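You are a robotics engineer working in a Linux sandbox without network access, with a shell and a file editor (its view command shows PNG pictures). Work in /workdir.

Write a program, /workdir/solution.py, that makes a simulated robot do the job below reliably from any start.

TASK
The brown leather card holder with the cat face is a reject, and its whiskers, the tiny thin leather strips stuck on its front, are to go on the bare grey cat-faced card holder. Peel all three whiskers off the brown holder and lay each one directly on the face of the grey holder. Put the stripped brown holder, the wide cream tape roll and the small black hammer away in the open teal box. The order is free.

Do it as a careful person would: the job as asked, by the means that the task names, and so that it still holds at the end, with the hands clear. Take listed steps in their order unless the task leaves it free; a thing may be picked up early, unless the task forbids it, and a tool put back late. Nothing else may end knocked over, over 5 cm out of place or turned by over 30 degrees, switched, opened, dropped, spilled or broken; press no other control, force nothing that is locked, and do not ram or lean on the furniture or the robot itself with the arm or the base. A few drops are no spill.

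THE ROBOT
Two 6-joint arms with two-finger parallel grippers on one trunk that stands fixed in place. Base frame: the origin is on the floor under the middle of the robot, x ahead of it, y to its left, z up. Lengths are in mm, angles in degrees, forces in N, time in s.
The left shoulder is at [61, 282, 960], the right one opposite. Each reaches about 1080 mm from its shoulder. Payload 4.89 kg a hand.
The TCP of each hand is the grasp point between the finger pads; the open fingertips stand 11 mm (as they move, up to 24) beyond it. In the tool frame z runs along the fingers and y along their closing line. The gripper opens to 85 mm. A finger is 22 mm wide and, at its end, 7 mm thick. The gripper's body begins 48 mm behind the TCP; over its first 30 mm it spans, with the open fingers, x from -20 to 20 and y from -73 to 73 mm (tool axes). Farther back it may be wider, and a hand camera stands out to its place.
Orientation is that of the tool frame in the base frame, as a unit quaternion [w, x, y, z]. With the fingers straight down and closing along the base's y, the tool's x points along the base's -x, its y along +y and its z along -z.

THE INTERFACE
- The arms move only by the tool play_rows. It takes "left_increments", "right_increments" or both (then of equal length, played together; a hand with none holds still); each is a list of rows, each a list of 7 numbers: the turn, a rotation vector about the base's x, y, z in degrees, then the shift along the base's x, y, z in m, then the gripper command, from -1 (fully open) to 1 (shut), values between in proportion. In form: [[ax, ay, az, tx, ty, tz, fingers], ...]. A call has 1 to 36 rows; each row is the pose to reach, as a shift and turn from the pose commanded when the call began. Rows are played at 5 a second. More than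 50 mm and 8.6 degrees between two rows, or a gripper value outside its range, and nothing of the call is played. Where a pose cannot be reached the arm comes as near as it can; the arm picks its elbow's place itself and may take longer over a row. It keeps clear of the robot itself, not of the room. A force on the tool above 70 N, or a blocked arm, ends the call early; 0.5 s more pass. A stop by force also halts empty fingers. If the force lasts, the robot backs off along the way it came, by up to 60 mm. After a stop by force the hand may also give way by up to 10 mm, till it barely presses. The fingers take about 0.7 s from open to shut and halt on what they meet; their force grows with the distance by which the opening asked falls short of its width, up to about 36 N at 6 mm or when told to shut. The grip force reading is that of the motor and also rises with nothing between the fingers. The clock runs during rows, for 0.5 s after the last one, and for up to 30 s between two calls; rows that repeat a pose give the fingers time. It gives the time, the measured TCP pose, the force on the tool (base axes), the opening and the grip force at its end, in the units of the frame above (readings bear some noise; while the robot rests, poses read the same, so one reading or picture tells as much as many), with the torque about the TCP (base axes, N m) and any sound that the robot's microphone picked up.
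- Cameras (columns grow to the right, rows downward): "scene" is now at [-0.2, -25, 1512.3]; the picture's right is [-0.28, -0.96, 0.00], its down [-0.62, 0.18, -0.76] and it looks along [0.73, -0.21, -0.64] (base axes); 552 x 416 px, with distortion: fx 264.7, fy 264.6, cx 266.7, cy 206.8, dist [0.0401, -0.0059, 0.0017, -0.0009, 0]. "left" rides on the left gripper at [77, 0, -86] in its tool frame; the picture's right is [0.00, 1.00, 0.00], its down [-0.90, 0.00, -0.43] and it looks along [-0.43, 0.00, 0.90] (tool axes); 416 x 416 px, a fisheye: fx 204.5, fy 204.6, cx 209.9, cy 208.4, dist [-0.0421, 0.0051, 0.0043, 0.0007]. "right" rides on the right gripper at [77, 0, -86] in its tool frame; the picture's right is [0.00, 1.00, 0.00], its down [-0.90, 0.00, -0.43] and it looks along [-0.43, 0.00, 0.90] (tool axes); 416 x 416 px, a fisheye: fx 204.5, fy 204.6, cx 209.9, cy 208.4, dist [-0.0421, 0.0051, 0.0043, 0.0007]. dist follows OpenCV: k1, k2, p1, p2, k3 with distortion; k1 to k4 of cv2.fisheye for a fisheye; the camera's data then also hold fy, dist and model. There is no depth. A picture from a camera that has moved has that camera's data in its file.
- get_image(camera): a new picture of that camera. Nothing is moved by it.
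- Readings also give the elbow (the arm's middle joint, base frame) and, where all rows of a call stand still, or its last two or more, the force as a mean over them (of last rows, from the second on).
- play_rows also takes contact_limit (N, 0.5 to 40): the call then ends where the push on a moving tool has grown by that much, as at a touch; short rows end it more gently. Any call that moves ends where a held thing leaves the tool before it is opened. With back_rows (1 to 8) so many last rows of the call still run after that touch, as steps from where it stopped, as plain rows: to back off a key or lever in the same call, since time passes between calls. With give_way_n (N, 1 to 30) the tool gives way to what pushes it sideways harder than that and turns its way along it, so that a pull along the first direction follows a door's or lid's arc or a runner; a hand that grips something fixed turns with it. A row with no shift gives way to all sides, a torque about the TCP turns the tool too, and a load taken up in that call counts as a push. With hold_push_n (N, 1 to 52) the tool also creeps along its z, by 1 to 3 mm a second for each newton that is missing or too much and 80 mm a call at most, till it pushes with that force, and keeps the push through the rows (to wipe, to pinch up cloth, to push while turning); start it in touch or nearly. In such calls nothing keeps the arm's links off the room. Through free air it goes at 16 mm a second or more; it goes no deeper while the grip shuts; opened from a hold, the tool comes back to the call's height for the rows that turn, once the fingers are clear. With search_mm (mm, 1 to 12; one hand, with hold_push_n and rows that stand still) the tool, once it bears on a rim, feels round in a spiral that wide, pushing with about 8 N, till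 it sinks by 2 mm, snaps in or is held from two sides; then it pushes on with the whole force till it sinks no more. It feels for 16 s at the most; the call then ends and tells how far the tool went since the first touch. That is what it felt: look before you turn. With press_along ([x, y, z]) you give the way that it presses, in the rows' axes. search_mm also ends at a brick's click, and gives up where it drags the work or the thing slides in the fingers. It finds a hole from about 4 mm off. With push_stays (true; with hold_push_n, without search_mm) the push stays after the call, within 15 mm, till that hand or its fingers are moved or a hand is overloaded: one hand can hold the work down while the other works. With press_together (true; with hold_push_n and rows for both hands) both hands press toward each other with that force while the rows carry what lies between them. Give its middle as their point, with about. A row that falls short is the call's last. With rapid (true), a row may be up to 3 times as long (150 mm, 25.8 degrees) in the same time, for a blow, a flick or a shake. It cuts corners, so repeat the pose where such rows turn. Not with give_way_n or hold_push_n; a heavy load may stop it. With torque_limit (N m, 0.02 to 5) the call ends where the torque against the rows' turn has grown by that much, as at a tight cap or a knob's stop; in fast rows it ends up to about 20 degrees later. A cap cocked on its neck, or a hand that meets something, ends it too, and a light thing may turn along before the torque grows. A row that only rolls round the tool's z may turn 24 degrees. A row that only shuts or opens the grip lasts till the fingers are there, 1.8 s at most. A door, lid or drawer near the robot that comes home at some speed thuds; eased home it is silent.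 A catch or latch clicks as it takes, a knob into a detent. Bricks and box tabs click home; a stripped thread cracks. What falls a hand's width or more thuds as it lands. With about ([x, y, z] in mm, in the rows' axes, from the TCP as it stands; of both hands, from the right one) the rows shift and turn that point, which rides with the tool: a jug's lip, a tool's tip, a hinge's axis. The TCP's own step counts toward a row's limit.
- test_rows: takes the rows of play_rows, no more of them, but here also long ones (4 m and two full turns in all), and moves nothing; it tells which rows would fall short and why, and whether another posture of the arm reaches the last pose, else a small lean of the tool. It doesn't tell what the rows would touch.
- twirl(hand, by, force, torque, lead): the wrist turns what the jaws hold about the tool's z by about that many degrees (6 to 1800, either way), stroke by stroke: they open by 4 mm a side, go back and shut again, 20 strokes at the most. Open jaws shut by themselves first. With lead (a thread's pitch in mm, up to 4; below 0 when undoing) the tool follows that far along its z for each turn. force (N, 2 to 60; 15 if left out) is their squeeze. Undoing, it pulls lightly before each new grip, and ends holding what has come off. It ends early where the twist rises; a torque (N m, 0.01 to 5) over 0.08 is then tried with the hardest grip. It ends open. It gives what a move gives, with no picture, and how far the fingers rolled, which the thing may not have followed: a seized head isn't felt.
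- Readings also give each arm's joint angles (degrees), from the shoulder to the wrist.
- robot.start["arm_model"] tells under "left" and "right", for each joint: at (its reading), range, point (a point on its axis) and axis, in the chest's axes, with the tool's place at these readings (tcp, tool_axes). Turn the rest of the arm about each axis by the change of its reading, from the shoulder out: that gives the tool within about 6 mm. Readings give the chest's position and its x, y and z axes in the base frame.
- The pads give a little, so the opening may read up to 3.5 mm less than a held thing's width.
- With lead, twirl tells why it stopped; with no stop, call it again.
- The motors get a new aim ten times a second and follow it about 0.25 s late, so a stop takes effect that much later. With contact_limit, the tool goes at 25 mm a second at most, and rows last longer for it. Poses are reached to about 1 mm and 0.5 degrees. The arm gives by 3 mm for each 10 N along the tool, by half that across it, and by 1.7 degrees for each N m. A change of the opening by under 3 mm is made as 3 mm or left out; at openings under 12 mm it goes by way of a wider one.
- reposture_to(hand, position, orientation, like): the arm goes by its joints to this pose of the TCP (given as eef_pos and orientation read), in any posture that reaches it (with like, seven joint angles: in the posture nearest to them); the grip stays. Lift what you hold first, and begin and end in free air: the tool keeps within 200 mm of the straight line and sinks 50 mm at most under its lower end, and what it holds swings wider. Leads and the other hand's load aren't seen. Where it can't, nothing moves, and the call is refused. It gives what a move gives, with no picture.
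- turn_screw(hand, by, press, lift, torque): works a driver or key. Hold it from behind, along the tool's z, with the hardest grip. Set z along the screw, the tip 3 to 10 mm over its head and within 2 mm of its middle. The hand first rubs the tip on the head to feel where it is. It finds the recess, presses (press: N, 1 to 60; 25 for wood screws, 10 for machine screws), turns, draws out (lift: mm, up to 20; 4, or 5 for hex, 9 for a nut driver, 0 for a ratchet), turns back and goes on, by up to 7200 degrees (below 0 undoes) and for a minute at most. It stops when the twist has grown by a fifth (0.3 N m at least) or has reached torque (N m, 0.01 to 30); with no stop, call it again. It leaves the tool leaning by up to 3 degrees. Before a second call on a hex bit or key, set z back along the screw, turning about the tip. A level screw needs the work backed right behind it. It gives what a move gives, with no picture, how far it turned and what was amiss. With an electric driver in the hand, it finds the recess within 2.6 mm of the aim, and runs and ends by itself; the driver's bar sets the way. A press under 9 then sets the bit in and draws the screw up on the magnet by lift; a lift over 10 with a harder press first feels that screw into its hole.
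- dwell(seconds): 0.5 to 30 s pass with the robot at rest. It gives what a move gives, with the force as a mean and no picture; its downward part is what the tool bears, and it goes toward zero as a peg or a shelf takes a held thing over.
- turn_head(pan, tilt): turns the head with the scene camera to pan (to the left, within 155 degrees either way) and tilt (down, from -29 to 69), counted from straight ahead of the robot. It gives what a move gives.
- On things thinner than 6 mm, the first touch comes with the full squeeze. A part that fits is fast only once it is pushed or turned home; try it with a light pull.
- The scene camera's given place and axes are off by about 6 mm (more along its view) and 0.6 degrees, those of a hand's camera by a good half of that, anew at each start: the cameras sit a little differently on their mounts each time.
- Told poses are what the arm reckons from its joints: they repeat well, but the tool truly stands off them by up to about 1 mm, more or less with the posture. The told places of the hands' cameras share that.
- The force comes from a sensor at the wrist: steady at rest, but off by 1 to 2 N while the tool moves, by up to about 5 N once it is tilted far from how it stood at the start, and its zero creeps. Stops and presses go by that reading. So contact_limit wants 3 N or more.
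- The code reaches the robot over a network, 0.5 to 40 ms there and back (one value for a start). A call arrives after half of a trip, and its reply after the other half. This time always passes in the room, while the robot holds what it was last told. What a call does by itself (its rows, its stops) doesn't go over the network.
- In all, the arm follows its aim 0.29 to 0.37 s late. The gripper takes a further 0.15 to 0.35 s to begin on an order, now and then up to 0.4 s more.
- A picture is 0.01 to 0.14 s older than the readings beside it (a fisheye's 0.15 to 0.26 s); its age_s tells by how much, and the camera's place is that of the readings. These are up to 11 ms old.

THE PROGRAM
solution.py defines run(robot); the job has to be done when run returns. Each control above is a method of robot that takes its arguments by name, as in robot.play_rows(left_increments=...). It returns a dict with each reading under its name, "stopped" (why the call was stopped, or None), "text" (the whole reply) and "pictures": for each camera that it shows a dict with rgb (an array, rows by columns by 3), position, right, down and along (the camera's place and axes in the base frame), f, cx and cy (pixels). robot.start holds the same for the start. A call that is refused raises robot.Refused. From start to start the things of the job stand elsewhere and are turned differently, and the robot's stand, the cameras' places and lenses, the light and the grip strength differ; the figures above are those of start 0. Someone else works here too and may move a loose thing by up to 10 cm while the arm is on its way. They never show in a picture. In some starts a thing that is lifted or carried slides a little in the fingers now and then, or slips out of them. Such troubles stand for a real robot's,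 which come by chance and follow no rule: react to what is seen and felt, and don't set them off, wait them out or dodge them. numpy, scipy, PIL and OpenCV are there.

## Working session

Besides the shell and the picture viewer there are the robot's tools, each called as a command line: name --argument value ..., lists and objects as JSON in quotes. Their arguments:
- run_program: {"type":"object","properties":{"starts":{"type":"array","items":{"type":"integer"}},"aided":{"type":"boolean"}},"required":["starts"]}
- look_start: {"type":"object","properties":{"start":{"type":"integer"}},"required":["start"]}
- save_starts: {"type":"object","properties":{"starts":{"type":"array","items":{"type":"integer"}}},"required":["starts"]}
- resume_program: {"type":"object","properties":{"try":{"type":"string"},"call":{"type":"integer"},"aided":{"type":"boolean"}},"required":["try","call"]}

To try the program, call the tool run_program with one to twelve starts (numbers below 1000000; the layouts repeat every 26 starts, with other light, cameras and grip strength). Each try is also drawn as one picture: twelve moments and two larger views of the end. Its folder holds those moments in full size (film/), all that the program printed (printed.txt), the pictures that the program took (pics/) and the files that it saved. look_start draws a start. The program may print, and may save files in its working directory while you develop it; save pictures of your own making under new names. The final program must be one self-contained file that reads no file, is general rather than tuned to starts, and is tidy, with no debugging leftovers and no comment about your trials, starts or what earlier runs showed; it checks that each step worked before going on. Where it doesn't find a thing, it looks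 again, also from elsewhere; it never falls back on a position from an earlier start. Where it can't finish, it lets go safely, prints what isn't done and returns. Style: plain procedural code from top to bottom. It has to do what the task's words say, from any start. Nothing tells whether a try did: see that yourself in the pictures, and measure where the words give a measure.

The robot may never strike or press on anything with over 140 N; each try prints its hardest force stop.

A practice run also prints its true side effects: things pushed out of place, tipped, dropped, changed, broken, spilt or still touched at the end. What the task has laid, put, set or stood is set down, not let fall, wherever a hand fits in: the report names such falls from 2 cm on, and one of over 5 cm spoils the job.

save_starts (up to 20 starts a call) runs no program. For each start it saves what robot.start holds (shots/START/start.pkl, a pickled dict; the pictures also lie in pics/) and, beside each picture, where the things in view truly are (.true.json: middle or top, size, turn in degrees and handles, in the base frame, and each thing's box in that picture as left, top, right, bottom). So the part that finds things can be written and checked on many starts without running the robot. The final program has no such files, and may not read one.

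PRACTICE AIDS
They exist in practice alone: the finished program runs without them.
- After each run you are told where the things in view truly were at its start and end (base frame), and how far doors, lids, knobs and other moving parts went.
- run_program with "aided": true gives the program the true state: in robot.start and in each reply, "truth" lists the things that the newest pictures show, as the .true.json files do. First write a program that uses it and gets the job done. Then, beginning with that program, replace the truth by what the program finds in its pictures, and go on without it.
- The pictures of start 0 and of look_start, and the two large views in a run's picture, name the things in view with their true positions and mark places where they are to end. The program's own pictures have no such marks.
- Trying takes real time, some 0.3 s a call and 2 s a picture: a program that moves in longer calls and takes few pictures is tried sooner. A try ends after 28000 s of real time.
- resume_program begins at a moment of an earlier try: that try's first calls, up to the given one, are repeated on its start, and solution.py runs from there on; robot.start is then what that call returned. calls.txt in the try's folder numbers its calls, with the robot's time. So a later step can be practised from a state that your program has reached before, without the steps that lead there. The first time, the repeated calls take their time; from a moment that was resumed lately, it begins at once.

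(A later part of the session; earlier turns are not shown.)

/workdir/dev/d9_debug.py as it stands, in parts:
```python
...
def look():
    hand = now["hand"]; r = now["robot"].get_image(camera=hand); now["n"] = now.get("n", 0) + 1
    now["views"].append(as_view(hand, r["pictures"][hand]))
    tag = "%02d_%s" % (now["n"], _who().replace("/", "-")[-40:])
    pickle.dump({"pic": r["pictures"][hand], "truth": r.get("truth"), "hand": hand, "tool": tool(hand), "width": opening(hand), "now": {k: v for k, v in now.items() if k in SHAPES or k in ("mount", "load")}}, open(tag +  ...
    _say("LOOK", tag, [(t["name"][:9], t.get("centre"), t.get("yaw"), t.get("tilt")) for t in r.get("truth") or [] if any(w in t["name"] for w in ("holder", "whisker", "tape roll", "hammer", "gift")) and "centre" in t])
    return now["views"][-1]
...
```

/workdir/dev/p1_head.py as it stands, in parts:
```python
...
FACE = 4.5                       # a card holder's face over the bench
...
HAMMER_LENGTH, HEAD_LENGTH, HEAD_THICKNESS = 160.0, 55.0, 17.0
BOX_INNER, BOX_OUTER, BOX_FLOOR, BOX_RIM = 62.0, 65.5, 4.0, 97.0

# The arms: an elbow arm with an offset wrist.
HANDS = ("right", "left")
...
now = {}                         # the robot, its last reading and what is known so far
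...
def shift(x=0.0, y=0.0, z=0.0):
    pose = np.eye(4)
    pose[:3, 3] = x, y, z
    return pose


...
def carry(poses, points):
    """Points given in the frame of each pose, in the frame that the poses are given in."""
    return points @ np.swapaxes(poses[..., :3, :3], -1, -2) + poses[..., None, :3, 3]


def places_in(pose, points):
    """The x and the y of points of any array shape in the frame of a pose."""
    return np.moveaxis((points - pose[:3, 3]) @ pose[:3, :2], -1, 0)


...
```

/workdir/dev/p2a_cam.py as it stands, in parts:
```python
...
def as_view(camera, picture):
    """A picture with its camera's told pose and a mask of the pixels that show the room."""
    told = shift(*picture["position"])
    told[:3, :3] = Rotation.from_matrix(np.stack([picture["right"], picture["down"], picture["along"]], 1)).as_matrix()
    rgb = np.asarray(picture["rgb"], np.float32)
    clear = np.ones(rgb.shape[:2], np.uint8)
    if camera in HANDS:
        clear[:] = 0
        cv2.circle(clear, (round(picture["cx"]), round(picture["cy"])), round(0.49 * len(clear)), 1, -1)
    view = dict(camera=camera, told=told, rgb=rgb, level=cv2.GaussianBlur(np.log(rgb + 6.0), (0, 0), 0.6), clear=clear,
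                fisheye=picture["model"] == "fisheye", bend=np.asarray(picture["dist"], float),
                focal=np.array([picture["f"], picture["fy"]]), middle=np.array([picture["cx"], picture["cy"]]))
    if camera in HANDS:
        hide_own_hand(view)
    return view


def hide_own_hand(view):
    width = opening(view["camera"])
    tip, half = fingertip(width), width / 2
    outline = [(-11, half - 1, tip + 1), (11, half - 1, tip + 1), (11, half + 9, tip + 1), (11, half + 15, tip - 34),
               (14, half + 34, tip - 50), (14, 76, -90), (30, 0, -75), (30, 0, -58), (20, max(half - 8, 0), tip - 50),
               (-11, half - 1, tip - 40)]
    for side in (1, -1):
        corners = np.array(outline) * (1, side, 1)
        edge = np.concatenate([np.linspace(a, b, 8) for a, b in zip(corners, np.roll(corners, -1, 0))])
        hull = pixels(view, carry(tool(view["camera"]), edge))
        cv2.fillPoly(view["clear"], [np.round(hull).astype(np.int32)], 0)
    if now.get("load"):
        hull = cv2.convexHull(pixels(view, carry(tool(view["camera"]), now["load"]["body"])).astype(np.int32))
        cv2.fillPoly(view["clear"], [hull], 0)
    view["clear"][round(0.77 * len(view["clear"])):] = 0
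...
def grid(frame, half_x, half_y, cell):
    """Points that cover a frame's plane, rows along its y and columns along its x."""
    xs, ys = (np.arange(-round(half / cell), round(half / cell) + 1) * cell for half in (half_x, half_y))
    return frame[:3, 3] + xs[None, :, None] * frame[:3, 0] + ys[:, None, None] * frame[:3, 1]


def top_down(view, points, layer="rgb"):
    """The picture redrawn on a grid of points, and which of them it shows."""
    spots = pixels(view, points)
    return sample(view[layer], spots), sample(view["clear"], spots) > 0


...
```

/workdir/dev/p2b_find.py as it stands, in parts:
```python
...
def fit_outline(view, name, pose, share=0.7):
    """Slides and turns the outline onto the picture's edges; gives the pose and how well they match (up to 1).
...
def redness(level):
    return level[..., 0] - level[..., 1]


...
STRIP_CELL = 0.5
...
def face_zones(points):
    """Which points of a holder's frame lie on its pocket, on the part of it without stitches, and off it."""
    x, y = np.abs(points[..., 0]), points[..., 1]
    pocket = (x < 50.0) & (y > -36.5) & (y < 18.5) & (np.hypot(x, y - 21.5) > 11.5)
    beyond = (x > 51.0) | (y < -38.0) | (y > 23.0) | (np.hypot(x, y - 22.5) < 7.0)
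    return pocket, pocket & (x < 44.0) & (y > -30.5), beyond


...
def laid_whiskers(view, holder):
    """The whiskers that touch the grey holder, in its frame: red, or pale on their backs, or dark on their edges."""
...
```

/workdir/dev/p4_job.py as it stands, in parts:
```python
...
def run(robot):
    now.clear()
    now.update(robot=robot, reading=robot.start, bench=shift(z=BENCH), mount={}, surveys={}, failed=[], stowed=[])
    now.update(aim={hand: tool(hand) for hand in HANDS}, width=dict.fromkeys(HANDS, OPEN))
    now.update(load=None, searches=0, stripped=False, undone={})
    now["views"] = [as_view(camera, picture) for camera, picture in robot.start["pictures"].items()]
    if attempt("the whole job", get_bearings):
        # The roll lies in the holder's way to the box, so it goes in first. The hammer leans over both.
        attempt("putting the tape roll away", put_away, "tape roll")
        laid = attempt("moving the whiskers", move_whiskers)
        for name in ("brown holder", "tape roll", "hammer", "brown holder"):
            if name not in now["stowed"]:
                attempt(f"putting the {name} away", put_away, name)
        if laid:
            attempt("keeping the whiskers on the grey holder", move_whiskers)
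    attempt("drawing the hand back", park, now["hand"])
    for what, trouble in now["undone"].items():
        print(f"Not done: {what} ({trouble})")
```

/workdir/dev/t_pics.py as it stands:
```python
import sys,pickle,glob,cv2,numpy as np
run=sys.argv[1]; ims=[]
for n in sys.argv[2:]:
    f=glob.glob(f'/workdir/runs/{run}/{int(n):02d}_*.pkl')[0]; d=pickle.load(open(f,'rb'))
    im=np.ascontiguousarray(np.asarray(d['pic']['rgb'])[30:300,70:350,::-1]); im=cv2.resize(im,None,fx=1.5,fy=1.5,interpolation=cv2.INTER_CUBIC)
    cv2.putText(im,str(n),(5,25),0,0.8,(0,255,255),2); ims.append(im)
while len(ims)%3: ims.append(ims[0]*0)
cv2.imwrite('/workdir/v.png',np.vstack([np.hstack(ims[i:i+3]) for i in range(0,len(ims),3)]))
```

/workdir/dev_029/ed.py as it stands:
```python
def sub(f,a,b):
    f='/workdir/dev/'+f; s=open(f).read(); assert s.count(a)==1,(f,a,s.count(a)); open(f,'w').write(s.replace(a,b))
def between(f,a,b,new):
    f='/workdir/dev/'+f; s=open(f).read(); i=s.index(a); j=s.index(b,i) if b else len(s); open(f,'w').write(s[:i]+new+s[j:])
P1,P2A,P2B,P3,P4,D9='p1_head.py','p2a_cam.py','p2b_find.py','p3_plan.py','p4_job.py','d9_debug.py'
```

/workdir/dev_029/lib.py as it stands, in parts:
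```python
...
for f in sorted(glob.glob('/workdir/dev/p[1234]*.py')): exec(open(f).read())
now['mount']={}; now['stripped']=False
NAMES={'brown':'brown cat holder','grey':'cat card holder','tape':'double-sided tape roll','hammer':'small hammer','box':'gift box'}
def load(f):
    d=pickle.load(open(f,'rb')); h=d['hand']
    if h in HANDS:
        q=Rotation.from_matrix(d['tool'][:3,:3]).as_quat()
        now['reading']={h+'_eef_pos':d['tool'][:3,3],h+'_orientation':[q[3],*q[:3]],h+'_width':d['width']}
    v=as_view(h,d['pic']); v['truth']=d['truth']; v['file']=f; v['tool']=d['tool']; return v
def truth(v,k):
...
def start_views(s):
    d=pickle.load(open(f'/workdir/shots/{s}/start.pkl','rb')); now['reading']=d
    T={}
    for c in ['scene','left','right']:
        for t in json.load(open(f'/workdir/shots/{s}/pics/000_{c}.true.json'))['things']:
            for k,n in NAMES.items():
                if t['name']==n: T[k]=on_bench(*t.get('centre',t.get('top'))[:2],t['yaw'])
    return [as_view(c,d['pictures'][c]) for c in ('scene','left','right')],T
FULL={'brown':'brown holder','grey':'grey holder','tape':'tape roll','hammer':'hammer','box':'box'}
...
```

```bash
cd /workdir && cat > /tmp/c.py <<'E'
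exec(open('/workdir/dev/lib.py').read())
rows=pickle.load(open('/tmp/grey_rows.pkl','rb'))
out=[]
for f,p in rows:
    d=pickle.load(open(f,'rb')); now['mount']=d['now']['mount']; now['load']=None; v=load(f)
    points = grid(shift(0.0, 0.0, FACE), 82, 68, STRIP_CELL)
    pocket, plain, beyond = face_zones(points)
    level, seen = top_down(v, carry(p, points), "level")
    red = cv2.GaussianBlur(redness(level), (0, 0), 1.0)
    ws=laid_whiskers(v,p)
    peaks=[]
    for w in ws:
        x,y=places_in(w,points); m=(np.abs(x)<10)&(np.abs(y)<3)
        peaks.append(round(float(np.percentile(red[m],85)),2))
    cloth=np.median(red[beyond&seen&(points[...,1]<-40)]) if (beyond&seen&(points[...,1]<-40)).any() else np.nan
    out.append((f,np.median(red[plain]),np.percentile(red[plain],80),cloth,peaks))
by={}
for f,g,g8,c,pk in out:
    k=f.split('/')[3]; by.setdefault(k,[]).append((g,g8,c,pk))
for k,v in by.items():
    pk=[x for r in v for x in r[3]]
    print(k,'ground %.2f p80 %.2f cloth %.2f'%(np.mean([r[0] for r in v]),np.mean([r[1] for r in v]),np.nanmean([r[2] for r in v])),'peaks',min(pk,default=None),max(pk,default=None),[len(r[3]) for r in v])
E
time python3 /tmp/c.py
```

```text
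021_start21 ground 0.01 p80 0.02 cloth -0.03 peaks 0.21 0.24 [0, 1, 2, 3, 3]
021_start22 ground 0.07 p80 0.08 cloth 0.03 peaks 0.28 0.31 [0, 1, 2, 3, 3]
021_start23 ground 0.11 p80 0.12 cloth 0.05 peaks 0.32 0.34 [0, 1, 2, 3, 3]
021_start24 ground 0.08 p80 0.09 cloth 0.03 peaks 0.31 0.31 [0, 1]
021_start25 ground 0.09 p80 0.09 cloth 0.04 peaks 0.29 0.31 [0, 0, 1, 2, 3, 3]
021_start42 ground 0.05 p80 0.06 cloth -0.00 peaks 0.27 0.27 [0, 1]
025_start26 ground 0.14 p80 0.14 cloth 0.07 peaks 0.35 0.38 [0, 1, 2, 3, 3]
025_start27 ground 0.06 p80 0.07 cloth 0.02 peaks 0.26 0.29 [0, 1, 2, 3, 3]
025_start28 ground 0.08 p80 0.09 cloth 0.03 peaks 0.25 0.28 [0, 1, 2, 3, 3]
025_start29 ground 0.11 p80 0.12 cloth 0.05 peaks 0.3 0.33 [0, 1, 2, 3, 3]
025_start30 ground 0.09 p80 0.10 cloth 0.01 peaks 0.29 0.32 [0, 1, 2, 3, 3]
025_start31 ground 0.04 p80 0.05 cloth 0.00 peaks 0.23 0.26 [0, 1, 2, 3, 3]
026_start12 ground 0.04 p80 0.05 cloth 0.00 peaks 0.23 0.28 [0, 1, 2, 2, 3, 3]
026_start25 ground 0.09 p80 0.09 cloth 0.04 peaks 0.29 0.32 [0, 1, 2, 2, 2, 2, 2, 2]
026_start26 ground 0.14 p80 0.15 cloth 0.07 peaks 0.35 0.38 [0, 1, 2, 2, 3, 3]
026_start30 ground 0.09 p80 0.10 cloth 0.01 peaks 0.28 0.31 [0, 3, 0, 0, 1, 2, 3]
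026_start31 ground 0.04 p80 0.05 cloth 0.01 peaks 0.22 0.26 [0, 0, 0, 0, 0, 0, 1, 2, 2, 2]
026_start4 ground 0.09 p80 0.10 cloth 0.04 peaks 0.3 0.33 [0, 1, 1, 2, 3, 3]
027_start32 ground 0.04 p80 0.05 cloth 0.00 peaks 0.25 0.28 [0, 1, 2, 3, 3]
027_start33 ground 0.11 p80 0.11 cloth 0.06 peaks 0.31 0.34 [0, 1, 2, 3, 3]
027_start34 ground 0.06 p80 0.06 cloth 0.01 peaks 0.25 0.28 [0, 1, 2, 3, 3]
027_start35 ground 0.08 p80 0.09 cloth 0.03 peaks 0.27 0.29 [0, 1, 2, 3, 3]
027_start36 ground 0.11 p80 0.11 cloth 0.06 peaks 0.32 0.34 [0, 1, 2, 3, 3]
027_start37 ground 0.19 p80 0.20 cloth 0.07 peaks 0.39 0.42 [0, 1, 2, 3, 3]
028_start11 ground 0.02 p80 0.02 cloth -0.02 peaks 0.02 0.25 [0, 1, 2, 3, 3]
028_start16 ground -0.03 p80 -0.02 cloth -0.06 peaks 0.18 0.2 [0, 1, 1, 2, 3, 3]
028_start17 ground 0.03 p80 0.04 cloth -0.00 peaks 0.23 0.25 [0, 1, 1, 2, 3, 3]
028_start30 ground 0.09 p80 0.10 cloth 0.01 peaks 0.3 0.32 [0, 1, 2, 2, 3, 3]
028_start31 ground 0.04 p80 0.05 cloth 0.00 peaks 0.22 0.27 [0, 4, 1, 1, 2, 3]
029_start38 ground 0.06 p80 0.07 cloth 0.01 peaks 0.26 0.28 [0, 1, 2, 3, 3]
029_start39 ground 0.07 p80 0.07 cloth 0.02 peaks 0.27 0.31 [0, 1, 2, 3, 3]
029_start40 ground 0.07 p80 0.08 cloth 0.03 peaks 0.25 0.28 [0, 1, 2, 3, 3]
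029_start41 ground 0.07 p80 0.08 cloth 0.02 peaks 0.27 0.3 [0, 2, 1, 2, 3, 2, 2, 2]
029_start43 ground 0.05 p80 0.06 cloth 0.01 peaks 0.25 0.28 [0, 1, 2, 3, 3]
029_start44 ground 0.03 p80 0.04 cloth -0.00 peaks 0.22 0.24 [0, 1, 2, 3, 3]
031_start41 ground 0.07 p80 0.08 cloth 0.04 peaks 0.27 0.28 [3]
035_start45 ground 0.07 p80 0.08 cloth 0.03 peaks 0.28 0.31 [0, 1, 2, 3, 3]
035_start46 ground 0.07 p80 0.08 cloth 0.03 peaks 0.26 0.3 [0, 1, 1, 2, 3]
035_start47 ground 0.09 p80 0.09 cloth 0.05 peaks 0.29 0.32 [0, 1, 2, 3, 3]
035_start48 ground 0.09 p80 0.09 cloth 0.04 peaks 0.29 0.32 [0, 1, 2, 3, 3]
035_start49 ground 0.04 p80 0.05 cloth 0.00 peaks 0.24 0.27 [0, 1, 2, 3, 3]
035_start50 ground 0.02 p80 0.02 cloth -0.03 peaks 0.22 0.24 [0, 1, 2, 3, 3]
036_start46 ground 0.03 p80 0.03 cloth -0.01 peaks 0.23 0.24 [3]
040_start51 ground -0.04 p80 -0.03 cloth -0.08 peaks 0.15 0.18 [0, 1, 2, 2, 3, 3]
040_start52 ground 0.09 p80 0.09 cloth 0.04 peaks 0.29 0.31 [0, 1, 2, 3, 3]
040_start53 ground 0.07 p80 0.08 cloth 0.03 peaks 0.26 0.28 [0, 1, 2, 3, 3]
040_start54 ground 0.09 p80 0.10 cloth 0.04 peaks 0.29 0.32 [0, 1, 2, 3, 3]
040_start55 ground 0.00 p80 0.01 cloth -0.03 peaks 0.19 0.22 [0, 1, 2, 3, 3]
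040_start56 ground 0.08 p80 0.09 cloth 0.04 peaks 0.28 0.31 [0, 1, 2, 3, 3]
real	3m10.464s
user	3m6.965s
sys	0m2.771s
```

```bash
cd /workdir && cat > /tmp/d.py <<'E'
exec(open('/workdir/dev/lib.py').read())
runs=sorted(glob.glob('/workdir/runs/0[234]*_start*'))
done=set()
for r in runs:
    s=r.split('start')[1]
    if s in done: continue
    fs=sorted(glob.glob(r+'/*.pkl'))
    B=[];G=[];C=[];M=[]
    for f in fs:
        if not any(t in f for t in ('on_brown','on_grey')): continue
        d=pickle.load(open(f,'rb')); now['mount']=d['now']['mount']; now['load']=None
        if 'grey holder' not in d['now']: continue
        v=load(f); n='brown holder' if 'on_brown' in f else 'grey holder'
        p,m=fit_outline(v,n,d['now'][n])
        if m<0.6: continue
        level, seen = top_down(v, grid(p @ shift(0.0, -8.0, FACE), 44, 20, 4.0), "level")
        a=np.median(redness(level)[seen])
        level, seen = top_down(v, grid(p, 120, 120, 6.0), "level")
        c=np.median(redness(level)[seen])
        (B if 'brown' in n else G).append((a,c)); M.append(np.median(level[seen],0))
    if B and G:
        done.add(s); B=np.array(B);G=np.array(G); M=np.median(M,0)
        print(r[-11:],'brown %.2f..%.2f cloth %.2f | grey %.2f..%.2f cloth %.2f | rel brown %.2f grey %.2f'%(B[:,0].min(),B[:,0].max(),np.median(B[:,1]),G[:,0].min(),G[:,0].max(),np.median(G[:,1]),(B[:,0]-B[:,1]).min(),(G[:,0]-G[:,1]).max()),'G-B %.2f lum %.0f'%(M[1]-M[2],np.exp(M[1])))
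E
time python3 /tmp/d.py
```

```text
021_start21 brown 0.27..0.31 cloth -0.03 | grey 0.01..0.01 cloth -0.03 | rel brown 0.31 grey 0.04 G-B 0.06 lum 140
021_start22 brown 0.34..0.38 cloth 0.02 | grey 0.07..0.07 cloth 0.03 | rel brown 0.32 grey 0.05 G-B 0.04 lum 154
021_start23 brown 0.36..0.42 cloth 0.04 | grey 0.11..0.11 cloth 0.05 | rel brown 0.31 grey 0.07 G-B 0.09 lum 152
021_start24 brown 0.34..0.39 cloth 0.02 | grey 0.08..0.37 cloth 0.01 | rel brown 0.32 grey 0.36 G-B 0.04 lum 173
021_start25 brown 0.34..0.39 cloth 0.03 | grey 0.09..0.09 cloth 0.04 | rel brown 0.31 grey 0.09 G-B 0.04 lum 164
021_start42 brown 0.34..0.34 cloth 0.01 | grey 0.05..0.35 cloth -0.01 | rel brown 0.33 grey 0.36 G-B 0.04 lum 169
025_start26 brown 0.41..0.45 cloth 0.07 | grey 0.14..0.14 cloth 0.07 | rel brown 0.33 grey 0.07 G-B 0.18 lum 158
025_start27 brown 0.32..0.37 cloth 0.01 | grey 0.06..0.06 cloth 0.01 | rel brown 0.31 grey 0.05 G-B -0.00 lum 144
025_start28 brown 0.34..0.38 cloth 0.02 | grey 0.08..0.08 cloth 0.02 | rel brown 0.31 grey 0.06 G-B 0.08 lum 163
025_start29 brown 0.39..0.42 cloth 0.02 | grey 0.11..0.11 cloth 0.05 | rel brown 0.35 grey 0.09 G-B 0.07 lum 185
025_start30 brown 0.34..0.39 cloth 0.01 | grey 0.09..0.09 cloth 0.01 | rel brown 0.33 grey 0.09 G-B 0.06 lum 189
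025_start31 brown 0.31..0.35 cloth -0.00 | grey 0.04..0.05 cloth 0.00 | rel brown 0.31 grey 0.04 G-B -0.02 lum 145
026_start12 brown 0.33..0.35 cloth -0.00 | grey 0.04..0.05 cloth -0.00 | rel brown 0.33 grey 0.05 G-B 0.05 lum 131
/026_start4 brown 0.35..0.40 cloth 0.03 | grey 0.09..0.09 cloth 0.04 | rel brown 0.32 grey 0.09 G-B 0.08 lum 168
027_start32 brown 0.31..0.35 cloth -0.00 | grey 0.04..0.05 cloth -0.00 | rel brown 0.32 grey 0.05 G-B 0.01 lum 137
027_start33 brown 0.37..0.42 cloth 0.05 | grey 0.11..0.11 cloth 0.05 | rel brown 0.31 grey 0.06 G-B 0.11 lum 156
027_start34 brown 0.31..0.36 cloth 0.01 | grey 0.06..0.06 cloth 0.01 | rel brown 0.30 grey 0.05 G-B 0.06 lum 164
027_start35 brown 0.34..0.39 cloth 0.03 | grey 0.08..0.08 cloth 0.03 | rel brown 0.31 grey 0.05 G-B 0.06 lum 165
027_start36 brown 0.39..0.41 cloth 0.07 | grey 0.11..0.11 cloth 0.06 | rel brown 0.33 grey 0.05 G-B 0.16 lum 145
027_start37 brown 0.46..0.50 cloth 0.13 | grey 0.19..0.19 cloth 0.05 | rel brown 0.33 grey 0.15 G-B 0.12 lum 181
028_start11 brown 0.28..0.33 cloth -0.03 | grey 0.02..0.02 cloth -0.02 | rel brown 0.31 grey 0.05 G-B 0.02 lum 144
028_start16 brown 0.25..0.27 cloth -0.07 | grey -0.03..-0.03 cloth -0.07 | rel brown 0.33 grey 0.04 G-B 0.01 lum 121
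028_start17 brown 0.32..0.33 cloth -0.00 | grey 0.03..0.03 cloth -0.00 | rel brown 0.32 grey 0.04 G-B 0.02 lum 159
029_start38 brown 0.35..0.36 cloth 0.01 | grey 0.06..0.06 cloth 0.01 | rel brown 0.34 grey 0.05 G-B 0.05 lum 166
029_start39 brown 0.36..0.38 cloth 0.02 | grey 0.06..0.07 cloth 0.02 | rel brown 0.33 grey 0.05 G-B 0.07 lum 145
029_start40 brown 0.33..0.38 cloth 0.02 | grey 0.07..0.07 cloth 0.03 | rel brown 0.31 grey 0.05 G-B 0.03 lum 150
029_start41 brown 0.34..0.38 cloth 0.02 | grey 0.07..0.08 cloth 0.02 | rel brown 0.32 grey 0.07 G-B 0.03 lum 178
029_start43 brown 0.33..0.35 cloth 0.01 | grey 0.05..0.05 cloth 0.01 | rel brown 0.33 grey 0.05 G-B 0.14 lum 143
029_start44 brown 0.32..0.34 cloth -0.01 | grey 0.03..0.03 cloth -0.01 | rel brown 0.34 grey 0.04 G-B -0.01 lum 140
035_start45 brown 0.35..0.38 cloth 0.03 | grey 0.07..0.07 cloth 0.03 | rel brown 0.32 grey 0.05 G-B 0.03 lum 162
035_start46 brown 0.33..0.38 cloth 0.02 | grey 0.07..0.08 cloth 0.03 | rel brown 0.31 grey 0.08 G-B 0.07 lum 177
035_start47 brown 0.35..0.39 cloth 0.04 | grey 0.09..0.09 cloth 0.04 | rel brown 0.31 grey 0.05 G-B 0.04 lum 121
035_start48 brown 0.34..0.40 cloth 0.04 | grey 0.09..0.09 cloth 0.04 | rel brown 0.31 grey 0.05 G-B 0.08 lum 164
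035_start49 brown 0.30..0.35 cloth -0.00 | grey 0.04..0.04 cloth -0.00 | rel brown 0.31 grey 0.05 G-B 0.03 lum 172
035_start50 brown 0.28..0.33 cloth -0.03 | grey 0.02..0.02 cloth -0.03 | rel brown 0.31 grey 0.05 G-B 0.02 lum 168
040_start51 brown 0.22..0.27 cloth -0.09 | grey -0.04..-0.04 cloth -0.08 | rel brown 0.31 grey 0.04 G-B 0.01 lum 154
040_start52 brown 0.35..0.40 cloth 0.04 | grey 0.09..0.09 cloth 0.04 | rel brown 0.31 grey 0.05 G-B 0.08 lum 146
040_start53 brown 0.34..0.38 cloth 0.02 | grey 0.07..0.08 cloth 0.02 | rel brown 0.32 grey 0.07 G-B 0.07 lum 174
040_start54 brown 0.35..0.40 cloth 0.03 | grey 0.09..0.09 cloth 0.03 | rel brown 0.32 grey 0.06 G-B 0.10 lum 159
040_start55 brown 0.28..0.31 cloth -0.04 | grey 0.00..0.01 cloth -0.04 | rel brown 0.32 grey 0.04 G-B -0.02 lum 172
040_start56 brown 0.34..0.38 cloth 0.03 | grey 0.08..0.08 cloth 0.03 | rel brown 0.31 grey 0.05 G-B 0.04 lum 159
real	0m17.921s
user	0m16.511s
sys	0m1.168s
```

```bash
cd /workdir && cat > /tmp/e.py <<'E'
exec(open('/workdir/dev/lib.py').read())
CLOTH=np.array([0.02,0,-0.06])
def est(view):
    lv=cv2.GaussianBlur(view["level"],(0,0),2.0)
    tints = (lv - lv[..., 1:2] - CLOTH)[view["clear"] > 0][::5]
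    cast=np.zeros(3)
    for radius in (0.25, 0.15, 0.08, 0.05,0.04):
        near=np.linalg.norm(tints - cast, axis=1) < radius
        if near.sum(): cast = np.median(tints[near], 0)
    return cast,near.mean()
for r in ['027_start37','040_start51','025_start26','027_start36','040_start55','029_start43','028_start16','025_start30','021_start24']:
    fs=sorted(glob.glob('/workdir/runs/'+r+'/*.pkl'))
    by={}
    for f in fs:
        d=pickle.load(open(f,'rb')); now['mount']=d['now']['mount']; now['load']=None
        v=load(f); c,n=est(v); by.setdefault(d['hand'],[]).append((c[0],c[2],n))
    for h,a in by.items():
        a=np.array(a); print(r,h,len(a),'first',a[0],'med',np.median(a,0),'R range %.2f %.2f B range %.2f %.2f minshare %.2f'%(a[:,0].min(),a[:,0].max(),a[:,1].min(),a[:,1].max(),a[:,2].min()))
print(sorted(os.listdir('shots'),key=int))
for s in range(0,26,2):
    vs,T=start_views(s); print(s,[np.r_[est(v)[0][[0,2]],est(v)[1]] for v in vs])
E
time python3 /tmp/e.py
```

```text
027_start37 right 35 first [-0.02 -0.01  0.1 ] med [ 0.04 -0.04  0.21] R range -0.08 0.13 B range -0.08 -0.00 minshare 0.09
027_start37 left 10 first [ 0.   -0.02  0.23] med [0.   0.   0.23] R range -0.01 0.04 B range -0.07 0.05 minshare 0.21
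040_start51 right 53 first [-0.11  0.03  0.18] med [-0.1   0.09  0.29] R range -0.11 0.02 B range -0.26 0.09 minshare 0.07
040_start51 left 9 first [-0.    0.    0.23] med [0.01 0.03 0.34] R range -0.00 0.02 B range -0.00 0.06 minshare 0.21
025_start26 right 40 first [ 0.06 -0.13  0.18] med [ 0.06 -0.09  0.24] R range -0.14 0.08 B range -0.13 -0.04 minshare 0.03
025_start26 left 10 first [ 0.02 -0.08  0.22] med [ 0.02 -0.08  0.22] R range 0.00 0.06 B range -0.13 0.01 minshare 0.15
027_start36 right 25 first [ 0.04 -0.08  0.26] med [ 0.05 -0.05  0.27] R range -0.16 0.06 B range -0.08 -0.03 minshare 0.20
027_start36 left 19 first [-0.01 -0.07  0.24] med [-0.01 -0.05  0.25] R range -0.21 0.02 B range -0.08 0.01 minshare 0.19
040_start55 right 37 first [-0.06  0.07  0.39] med [-0.05  0.07  0.34] R range -0.07 -0.05 B range 0.03 0.09 minshare 0.05
029_start43 right 31 first [-0.02 -0.05  0.22] med [-0.01 -0.01  0.3 ] R range -0.23 0.00 B range -0.05 0.02 minshare 0.21
029_start43 left 14 first [-0.03 -0.03  0.23] med [-0.02  0.    0.25] R range -0.23 -0.00 B range -0.04 0.04 minshare 0.16
028_start16 right 40 first [-0.09  0.04  0.29] med [-0.08  0.08  0.28] R range -0.10 -0.06 B range 0.01 0.10 minshare 0.05
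028_start16 left 50 first [-0.08  0.01  0.23] med [-0.07  0.04  0.31] R range -0.08 -0.04 B range -0.02 0.08 minshare 0.09
025_start30 right 38 first [ 0.01 -0.03  0.2 ] med [0.   0.01 0.24] R range -0.18 0.03 B range -0.03 0.05 minshare 0.13
021_start24 right 49 first [ 0.01 -0.02  0.16] med [0.01 0.02 0.29] R range -0.20 0.03 B range -0.04 0.06 minshare 0.06
['0', '1', '2', '3', '4', '5', '6', '7', '8', '9', '10', '11', '12', '13', '14', '15', '16', '17', '18', '19', '20', '21', '22', '23', '24', '25']
0 [array([-0.01, -0.03,  0.31]), array([-0.01, -0.  ,  0.22]), array([-0.01,  0.  ,  0.09])]
2 [array([ 0.06, -0.08,  0.26]), array([ 0.02, -0.05,  0.19]), array([ 0.08, -0.1 ,  0.11])]
4 [array([ 0.08, -0.08,  0.34]), array([ 0.  , -0.03,  0.17]), array([ 0.02, -0.04,  0.08])]
6 [array([ 0.05, -0.07,  0.28]), array([ 0.03, -0.02,  0.16]), array([ 0.04, -0.22,  0.42])]
8 [array([ 0.01, -0.04,  0.3 ]), array([ 0.01, -0.03,  0.2 ]), array([-0.  ,  0.02,  0.09])]
10 [array([ 0.02, -0.06,  0.41]), array([ 0.  , -0.03,  0.18]), array([-0.01, -0.06,  0.1 ])]
12 [array([ 0.02, -0.03,  0.16]), array([-0.01, -0.02,  0.21]), array([-0.03,  0.01,  0.1 ])]
14 [array([ 0.07, -0.08,  0.24]), array([ 0.02, -0.02,  0.21]), array([ 0.02, -0.03,  0.12])]
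16 [array([-0.03,  0.01,  0.19]), array([-0.08,  0.01,  0.19]), array([-0.06,  0.  ,  0.09])]
18 [array([ 0.05, -0.06,  0.27]), array([ 0.09, -0.08,  0.17]), array([ 0.01, -0.01,  0.08])]
20 [array([-0.04,  0.01,  0.34]), array([-0.03,  0.03,  0.11]), array([ 0.06, -0.04,  0.09])]
22 [array([-0.03, -0.01,  0.31]), array([ 0.02, -0.01,  0.17]), array([-0.  , -0.01,  0.08])]
24 [array([ 0.05, -0.05,  0.28]), array([-0.06,  0.03,  0.22]), array([ 0.01, -0.01,  0.13])]
real	0m25.067s
user	0m21.178s
sys	0m3.451s
```

```bash
cd /workdir && python3 dev/t_pics.py 027_start37 1 2 3 5 7 8 && ls runs/027_start37/*.pkl | head -8 | xargs -n1 basename
```

```text
01_get_bearings-locate-follow-look_at.pkl
02_get_bearings-use-look_at.pkl
03_get_bearings-use-look_at.pkl
04_get_bearings-use-look_at.pkl
05_get_bearings-locate-follow-look_at.pkl
06_get_bearings-locate-follow-look_at.pkl
07_s-whiskers_on_grey-locate-follow-look_at.pkl
08_-whiskers_on_brown-locate-follow-look_at.pkl
```

View /workdir/v.png

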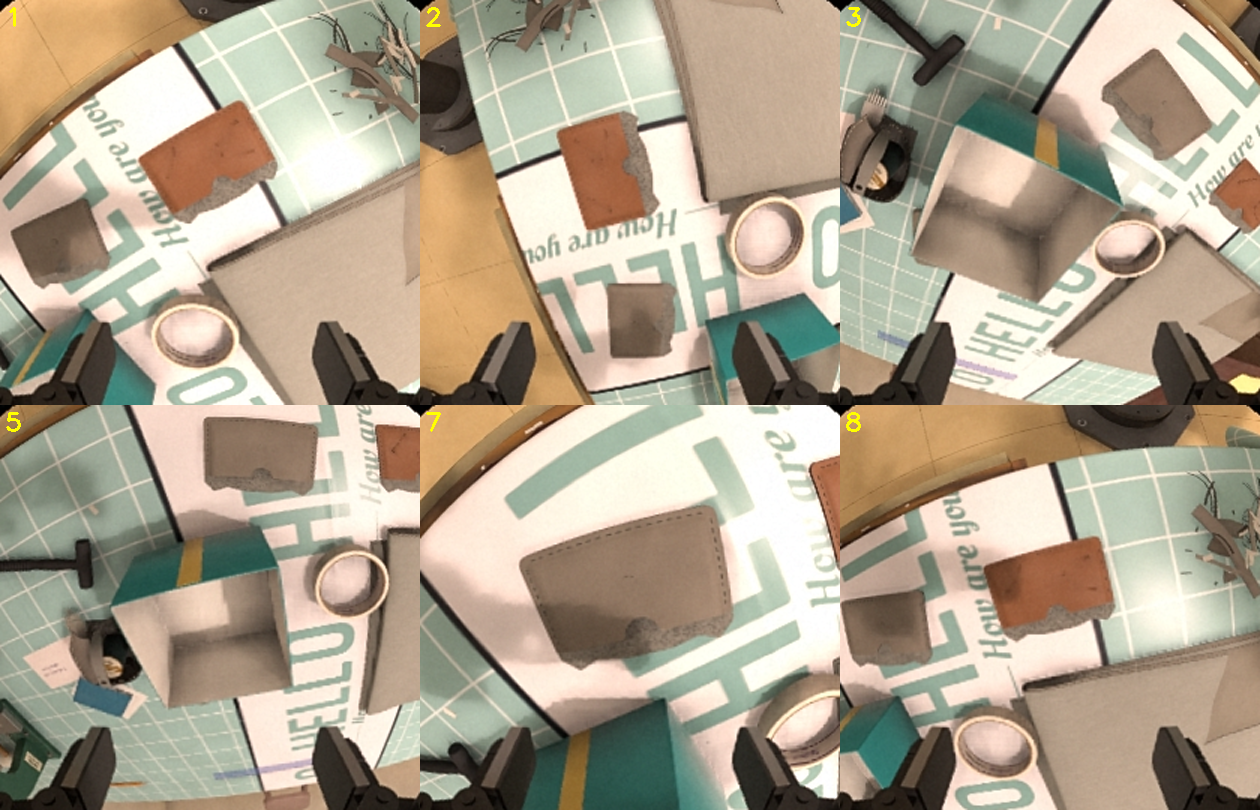

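```bash
cd /workdir && cat > /tmp/e.py <<'E'
exec(open('/workdir/dev/lib.py').read())
def est(view,q):
    ok=(view["clear"]>0)&(view["rgb"].max(-1)<245)&(view["rgb"].min(-1)>45)
    lv=view["level"][ok][::3]
    red,yel=lv[:,0]-lv[:,1],lv[:,1]-lv[:,2]
    k=(yel<0.28)&(red<0.25)
    r=np.percentile(red[k],q)
    return r,np.median(yel[k&(np.abs(red-r)<0.04)])
done=set(); R=[]
for r in sorted(glob.glob('/workdir/runs/0[234]*_start*')):
    s=r.split('start')[1]
    if s in done: continue
    fs=sorted(glob.glob(r+'/*.pkl'))
    g=[f for f in fs if 'on_grey' in f]
    if not g: continue
    d=pickle.load(open(g[0],'rb')); now['mount']=d['now']['mount']; now['load']=None
    if 'grey holder' not in d['now']: continue
    v=load(g[0]); p,m=fit_outline(v,'grey holder',d['now']['grey holder'])
    if m<0.8: continue
    done.add(s); h=d['hand']
    level, seen = top_down(v, grid(p @ shift(0.0, -8.0, FACE), 44, 20, 4.0), "level")
    G=np.median(level[seen],0); G=np.array([G[0]-G[1],G[1]-G[2]])
    a=[]
    for f in fs:
        d=pickle.load(open(f,'rb'))
        if d['hand']==h: now['mount']=d['now']['mount']; vv=load(f); a.append([est(vv,q) for q in (65,75,85)])
    a=np.array(a)-G; R.append((s,G,a))
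pickle.dump(R,open('/tmp/cast.pkl','wb'))
for i,q in enumerate((65,75,85)):
    for nm,fn in (('first',lambda a:a[0]),('first4',lambda a:np.median(a[:4],0)),('all',lambda a:np.median(a,0))):
        x=np.array([fn(a[:,i]) for s,G,a in R]); print(q,nm,'mean',x.mean(0),'std',x.std(0).round(3),'min',x.min(0),'max',x.max(0))
    x=np.concatenate([a[:,i] for s,G,a in R]); print(q,'each',np.percentile(x,[0,1,10,50,90,99,100],axis=0).T)
G=np.array([g for s,g,a in R]); print(G.mean(0),G.std(0),G.min(0),G.max(0))
E
time python3 /tmp/e.py
```

```text
65 first mean [-0.05 -0.05] std [0.01 0.01] min [-0.07 -0.08] max [-0.03 -0.03]
65 first4 mean [-0.05 -0.05] std [0.01 0.01] min [-0.07 -0.08] max [-0.04 -0.04]
65 all mean [-0.05 -0.07] std [0.01 0.01] min [-0.07 -0.09] max [-0.03 -0.04]
65 each [[-0.24 -0.2  -0.06 -0.05 -0.03 -0.02  0.02]
 [-0.12 -0.12 -0.1  -0.07 -0.04  0.    0.07]]
75 first mean [-0.04 -0.04] std [0.01 0.01] min [-0.06 -0.07] max [-0.01 -0.03]
75 first4 mean [-0.04 -0.05] std [0.01 0.01] min [-0.06 -0.07] max [-0.03 -0.04]
75 all mean [-0.04 -0.07] std [0.01 0.01] min [-0.06 -0.09] max [-0.02 -0.04]
75 each [[-0.21 -0.16 -0.05 -0.04 -0.03 -0.    0.05]
 [-0.13 -0.12 -0.1  -0.06 -0.03  0.02  0.16]]
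85 first mean [-0.02 -0.04] std [0.01 0.01] min [-0.04 -0.06] max [0.02 0.  ]
85 first4 mean [-0.03 -0.04] std [0.01 0.01] min [-0.04 -0.06] max [ 0.   -0.03]
85 all mean [-0.03 -0.06] std [0.01 0.01] min [-0.04 -0.08] max [ 0.   -0.03]
85 each [[-0.15 -0.05 -0.04 -0.03 -0.01  0.02  0.07]
 [-0.12 -0.11 -0.09 -0.06 -0.02  0.06  0.23]]
[0.07 0.12] [0.04 0.04] [-0.04  0.03] [0.19 0.24]
real	3m2.890s
user	2m54.958s
sys	0m3.186s
```

```bash
cd /workdir && cp -r dev dev_040 2>/dev/null; python3 - <<'E'
exec(open('dev/ed.py').read())
sub(P2A,'''        hide_own_hand(view)
    return view
''','''        hide_own_hand(view)
    balance(view)
    return view


def balance(view):
    """Takes the colour cast out of a view, going by the white and grey things in all of its camera's pictures."""
    lit = (view["clear"] > 0) & (view["rgb"].max(-1) < 245.0) & (view["rgb"].min(-1) > 45.0)
    tints, cast = view["level"][lit] - view["level"][lit][:, 1:2] - WHITE, np.zeros(3)
    for _ in range(2):
        pale = tints[(tints[:, 0] < cast[0] + 0.2) & (tints[:, 2] > cast[2] - 0.2)]
        if len(pale):
            red = np.percentile(pale[:, 0], 75, method="nearest")
            cast = np.median(pale[np.abs(pale[:, 0] - red) < 0.04], 0)
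    casts = now["casts"].setdefault(view["camera"], [])
    casts.append(cast)
    view["level"] -= np.median(casts, 0).astype(np.float32)
''')
sub(P1,'''BOX_INNER, BOX_OUTER, BOX_FLOOR, BOX_RIM = 62.0, 65.5, 4.0, 97.0
''','''BOX_INNER, BOX_OUTER, BOX_FLOOR, BOX_RIM = 62.0, 65.5, 4.0, 97.0
WHITE = (0.03, 0.0, -0.07)       # the cloth's white in neutral light: logarithms of red, green and blue, less green
''')
sub(P4,'mount={}, surveys={}','mount={}, casts={}, surveys={}')
s=open('dev/lib.py').read()
s=s.replace("now['mount']={}; now['stripped']=False","now['mount']={}; now['stripped']=False; now['casts']={}")
s=s.replace("""    v=as_view(h,d['pic']);""","""    now['casts']=dict(d['now'].get('casts',{})) if 'now' in d else {}
    v=as_view(h,d['pic']);""")
s=s.replace("now['reading']=d\n","now['reading']=d; now['casts']={}\n")
open('dev/lib.py','w').write(s)
sub(D9,'k in ("mount", "load")','k in ("mount", "load", "casts")')
E
cat dev/mk_resume.py; python3 -c "import numpy;print(numpy.__version__)"
cat > /tmp/f.py <<'E'
exec(open('/workdir/dev/lib.py').read())
for s in range(26):
    vs,T=start_views(s); o=[]
    for v in vs:
        r=[]
        for k in ('brown','grey'):
            if k not in T: r.append(np.nan); continue
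            p,m=fit_outline(v,FULL[k],T[k])
            level, seen = top_down(v, grid(p @ shift(0.0, -8.0, FACE), 30, 14, 4.0), "level")
            r.append(np.median(redness(level)[seen]) if seen.all() and m>0.5 else np.nan)
        o.append(np.r_[now['casts'][v['camera']][0][[0,2]],r])
    print(s,*o)
E
python3 /tmp/f.py
```

```text
"""usage: mk_resume.py RUN PKLNUMBER 'stowed list' < statements ; appends a run() that restores the state"""
import sys,glob,pickle,numpy as np
run,n,stowed=sys.argv[1],int(sys.argv[2]),sys.argv[3]
fs=sorted(glob.glob(f'/workdir/runs/{run}/*.pkl'),key=lambda f:int(f.split('/')[-1].split('_')[0]))
first=[pickle.load(open(f,'rb')) for f in fs[:3]]
d=pickle.load(open([f for f in fs if int(f.split('/')[-1].split('_')[0])==n][0],'rb'))
st={k:v.tolist() for k,v in d['now'].items() if k not in('mount','load')}
st['free place']=[x['now']['brown holder'] for x in first if 'brown holder' in x['now']][0].tolist()
st['box place']=[x for x in (pickle.load(open(f,'rb'))['now'].get('box') for f in fs[:14]) if x is not None][0].tolist()
sv=[f for f in fs if f.endswith('use-look_at.pkl') and int(f.split('/')[-1].split('_')[0])<=n]
body=''.join('    '+l for l in sys.stdin)
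open('/workdir/solution.py','a').write(f'''
def _resume(robot):
    now.clear()
    now.update(robot=robot, reading=robot.dwell(seconds=0.5), bench=shift(z=BENCH), surveys={{}}, failed=[], stowed={stowed}, views=[])
    now.update(load=None, searches=0, stripped=True, undone={{}}, hand={d["hand"]!r})
    now.update({{k: np.array(v) for k, v in {st!r}.items()}})
    now["mount"] = {{k: np.array(v) for k, v in { {k:v.tolist() for k,v in d['now']['mount'].items()}!r}.items()}}
    reading = now["reading"]
    for f in {sv!r}:
        d = pickle.load(open(f, "rb")); h = d["hand"]; q = Rotation.from_matrix(d["tool"][:3, :3]).as_quat()
        now["reading"] = {{h + "_eef_pos": d["tool"][:3, 3], h + "_orientation": [q[3], *q[:3]], h + "_width": d["width"]}}
        now["surveys"].setdefault(h, []).append(as_view(h, d["pic"])); now["views"].append(now["surveys"][h][-1])
    now["reading"] = reading
    near = now["free place"][:3, 3]; now["survey line"] = near, near + 240.0 * unit(now["box"][:3, 3] - near)
    now.update(aim={{hand: tool(hand) for hand in HANDS}}, width={{hand: min(opening(hand), OPEN) for hand in HANDS}})
{body}
_run = _resume
''')
2.3.5
0 [-0.02 -0.01  0.35  0.07] [-0.02  0.01  0.38  0.09] [ 0.02 -0.05  0.29  0.05]
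1 [ 0.02 -0.03  0.35  0.05] [-0.01 -0.02  0.37  0.09] [-0.05  0.01  0.35  0.05]
2 [ 0.04 -0.06  0.36  0.07] [ 0.01 -0.04  0.38  0.1 ] [ 0.1  -0.13  0.31  0.05]
3 [-0.04  0.    0.37   nan] [-0.03 -0.02  0.38  0.08] [-0.01 -0.02  0.34  0.07]
4 [ 0.07 -0.07  0.36  0.07] [-0.01 -0.02  0.38  0.09] [ 0.05 -0.09  0.28  0.04]
5 [ 0.03 -0.04  0.35  0.06] [-0.05  0.01  0.38  0.09] [ 0.04 -0.1   0.29  0.02]
6 [ 0.04 -0.06  0.35  0.06] [ 0.03 -0.01  0.36  0.08] [ 0.03 -0.21  0.21 -0.05]
7 [-0.01  0.02  0.36   nan] [-0.03 -0.    0.38  0.08] [-0.03 -0.03  0.28  0.04]
8 [ 0.   -0.02  0.35  0.06] [ 0.   -0.02  0.37  0.09] [ 0.02 -0.03  0.34  0.05]
9 [0.01 0.01 0.36 0.06] [0.   0.03 0.38 0.09] [ 0.03 -0.01  0.31  0.04]
10 [ 0.01 -0.04  0.34  0.06] [-0.   -0.02  0.37  0.08] [ 0.02 -0.1   0.29  0.04]
11 [-0.01 -0.01  0.36  0.06] [0.01 0.01 0.38 0.08] [ 0.05 -0.19  0.22 -0.03]
12 [ 0.03 -0.06  0.35  0.06] [-0.02 -0.01  0.38  0.09] [-0.   -0.02  0.32  0.05]
13 [ 0.03 -0.04  0.34  0.06] [-0.02 -0.01  0.38  0.09] [ 0.03 -0.08  0.32  0.04]
14 [ 0.06 -0.06  0.36  0.07] [ 0.01 -0.01  0.38  0.1 ] [ 0.03 -0.06  0.36  0.07]
15 [ 0.04 -0.04  0.35  0.06] [-0.03  0.    0.37  0.08] [ 0.   -0.05  0.28  0.02]
16 [-0.01 -0.04  0.33  0.04] [-0.09  0.02  0.37  0.08] [-0.07 -0.    0.3   0.04]
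17 [ 0.04 -0.03   nan   nan] [-0.05  0.06  0.38  0.08] [-0.   -0.    0.29  0.04]
18 [ 0.04 -0.05  0.34  0.05] [ 0.08 -0.08  0.38  0.09] [ 0.05 -0.06  0.28  0.04]
19 [ 0.03 -0.02  0.36  0.06] [ 0.03 -0.02  0.38  0.09] [ 0.07 -0.05  0.32  0.05]
20 [-0.06  0.02  0.34  0.05] [ 0.09 -0.22  0.25   nan] [ 0.12 -0.22  0.22   nan]
21 [ 0.01 -0.08  0.34  0.05] [ 0.01 -0.05  0.38  0.09] [-0.05 -0.01  0.32  0.06]
22 [-0.05  0.    0.35  0.06] [ 0.01 -0.    0.38  0.09] [ 0.05 -0.08  0.28  0.02]
23 [ 0.05 -0.09  0.35  0.07] [ 0.03 -0.07  0.38   nan] [ 0.07 -0.11  0.29  0.04]
24 [ 0.03 -0.03  0.36  0.06] [-0.07  0.04  0.38  0.09] [ 0.03 -0.03  0.35  0.06]
25 [ 0.03 -0.03  0.35  0.06] [-0.04  0.04  0.39  0.09] [ 0.05 -0.05  0.29  0.04]
```

```bash
cd /workdir && cat > /tmp/g.py <<'E'
exec(open('/workdir/dev/lib.py').read())
balance=lambda v:None
items=[]
def add(kind,v,G):
    lit = (v["clear"] > 0) & (v["rgb"].max(-1) < 245.0) & (v["rgb"].min(-1) > 45.0)
    items.append((kind,(v["level"][lit] - v["level"][lit][:, 1:2] - WHITE)[::7].astype(np.float32),G))
def greyof(v,p):
    p,m=fit_outline(v,'grey holder',p)
    level, seen = top_down(v, grid(p @ shift(0.0, -8.0, FACE), 30, 14, 4.0), "level")
    if not(seen.all() and m>0.5): return None
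    G=np.median(level[seen],0); return G-G[1]-(0.07,0,-0.12)
for s in range(26):
    vs,T=start_views(s)
    for v in vs:
        G=greyof(v,T['grey']) if 'grey' in T else None
        if G is not None: add(v['camera'],v,G)
done=set()
for r in sorted(glob.glob('/workdir/runs/0[234]*_start*')):
    s=r.split('start')[1]
    if s in done: continue
    fs=sorted(glob.glob(r+'/*.pkl')); g=[f for f in fs if 'on_grey' in f]
    if not g: continue
    d=pickle.load(open(g[0],'rb')); now['mount']=d['now']['mount']; now['load']=None
    if 'grey holder' not in d['now']: continue
    G=greyof(load(g[0]),d['now']['grey holder']); h=d['hand']
    if G is None: continue
    done.add(s)
    for i,f in enumerate(fs):
        d=pickle.load(open(f,'rb'))
        if d['hand']==h and (i<4 or i%3==0): add('first' if i<4 else 'later',load(f),G)
pickle.dump(items,open('/tmp/tints.pkl','wb'))
E
python3 /tmp/g.py; cat > /tmp/h.py <<'E'
import pickle,numpy as np
np.set_printoptions(precision=2,suppress=True,linewidth=160)
items=pickle.load(open('/tmp/tints.pkl','rb'))
def mk(lims,q,rl=0.2):
    def f(t):
        cast=np.zeros(3)
        for l in lims:
            pale=t[(t[:,0]<cast[0]+rl)&(t[:,2]>cast[2]-l)]
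            if len(pale):
                red=np.percentile(pale[:,0],q,method='nearest'); cast=np.median(pale[np.abs(pale[:,0]-red)<0.04],0)
        return cast
    return f
def rel(l,q):
    def f(t):
        blue=np.percentile(t[:,2],85)
        pale=t[(t[:,2]>blue-l)&(t[:,0]<0.25)]
        red=np.percentile(pale[:,0],q,method='nearest'); return np.median(pale[np.abs(pale[:,0]-red)<0.04],0)
    return f
for nm,f in (('.2.2',mk((.2,.2),75)),('.15',mk((.15,),75)),('.12 .08',mk((.12,.08),75)),('.15 .06 .06',mk((.15,.06,.06),75)),('rel.12',rel(.12,75)),('rel.16',rel(.16,75)),('rel.12 85',rel(.12,85))):
    print(nm)
    for k in ('scene','left','right','first','later'):
        e=np.array([f(t)-G for kk,t,G in items if kk==k]); print('   %-6s'%k,np.percentile(e[:,0],[0,5,50,95,100]),np.percentile(e[:,2],[0,5,50,95,100]))
E
python3 /tmp/h.py
```

```text
.2.2
   scene  [-0.01 -0.    0.01  0.02  0.03] [-0.06 -0.05 -0.04 -0.02 -0.  ]
   left   [-0.03 -0.03 -0.02 -0.01 -0.01] [-0.02 -0.01 -0.    0.02  0.02]
   right  [-0.    0.    0.03  0.09  0.12] [-0.29 -0.23 -0.06 -0.01 -0.01]
   first  [-0.02 -0.02 -0.01  0.    0.01] [-0.03 -0.02 -0.    0.03  0.03]
   later  [-0.16 -0.02 -0.    0.01  0.11] [-0.28 -0.03  0.02  0.06  0.07]
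.15
   scene  [-0.01 -0.    0.01  0.02  0.03] [-0.06 -0.05 -0.04 -0.01  0.  ]
   left   [-0.03 -0.03 -0.02 -0.01 -0.01] [-0.02 -0.01 -0.    0.02  0.02]
   right  [-0.01 -0.    0.02  0.03  0.04] [-0.07 -0.07 -0.04  0.    0.01]
   first  [-0.02 -0.02 -0.01  0.    0.01] [-0.03 -0.02 -0.    0.03  0.03]
   later  [-0.17 -0.03 -0.    0.01  0.05] [-0.11 -0.02  0.02  0.06  0.07]
.12 .08
   scene  [-0.01 -0.    0.01  0.02  0.03] [-0.06 -0.05 -0.04 -0.01  0.  ]
   left   [-0.03 -0.03 -0.02 -0.01 -0.01] [-0.01 -0.01 -0.    0.02  0.02]
   right  [-0.01 -0.    0.02  0.03  0.03] [-0.07 -0.07 -0.03  0.01  0.01]
   first  [-0.02 -0.02 -0.01  0.    0.01] [-0.03 -0.02 -0.    0.03  0.05]
   later  [-0.21 -0.11 -0.    0.01  0.05] [-0.11 -0.02  0.02  0.06  0.07]
.15 .06 .06
   scene  [-0.01 -0.    0.01  0.02  0.03] [-0.05 -0.05 -0.04 -0.01  0.01]
   left   [-0.03 -0.03 -0.02 -0.01 -0.01] [-0.01 -0.01 -0.    0.02  0.02]
   right  [-0.01 -0.01  0.01  0.03  0.03] [-0.07 -0.06 -0.03  0.02  0.02]
   first  [-0.03 -0.02 -0.01  0.    0.01] [-0.02 -0.02  0.    0.04  0.06]
   later  [-0.22 -0.14 -0.01  0.01  0.05] [-0.12 -0.02  0.03  0.06  0.08]
rel.12
   scene  [-0.02 -0.01  0.01  0.01  0.02] [-0.05 -0.05 -0.03  0.02  0.03]
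   left   [-0.03 -0.03 -0.02 -0.01 -0.01] [-0.01 -0.01 -0.    0.02  0.02]
   right  [-0.01 -0.01  0.01  0.03  0.03] [-0.07 -0.06 -0.02  0.01  0.01]
   first  [-0.02 -0.02 -0.01  0.    0.01] [-0.02 -0.02  0.    0.03  0.04]
   later  [-0.17 -0.07 -0.    0.01  0.05] [-0.12 -0.02  0.02  0.06  0.08]
rel.16
   scene  [-0.01 -0.    0.01  0.02  0.03] [-0.06 -0.05 -0.04 -0.01  0.01]
   left   [-0.03 -0.03 -0.02 -0.01 -0.01] [-0.02 -0.01 -0.    0.02  0.02]
   right  [-0.01 -0.    0.02  0.03  0.03] [-0.07 -0.07 -0.04  0.    0.01]
   first  [-0.02 -0.02 -0.01  0.    0.01] [-0.03 -0.02 -0.    0.03  0.03]
   later  [-0.16 -0.03 -0.    0.01  0.1 ] [-0.25 -0.02  0.02  0.06  0.07]
rel.12 85
   scene  [-0.02 -0.01  0.01  0.02  0.02] [-0.06 -0.05 -0.04  0.02  0.02]
   left   [-0.03 -0.03 -0.02  0.01  0.01] [-0.03 -0.02 -0.    0.02  0.02]
   right  [-0.   -0.    0.02  0.03  0.04] [-0.07 -0.07 -0.05 -0.01  0.  ]
   first  [-0.02 -0.02 -0.01  0.    0.01] [-0.03 -0.02 -0.    0.03  0.03]
   later  [-0.13 -0.02 -0.    0.02  0.06] [-0.12 -0.03  0.02  0.06  0.07]
```

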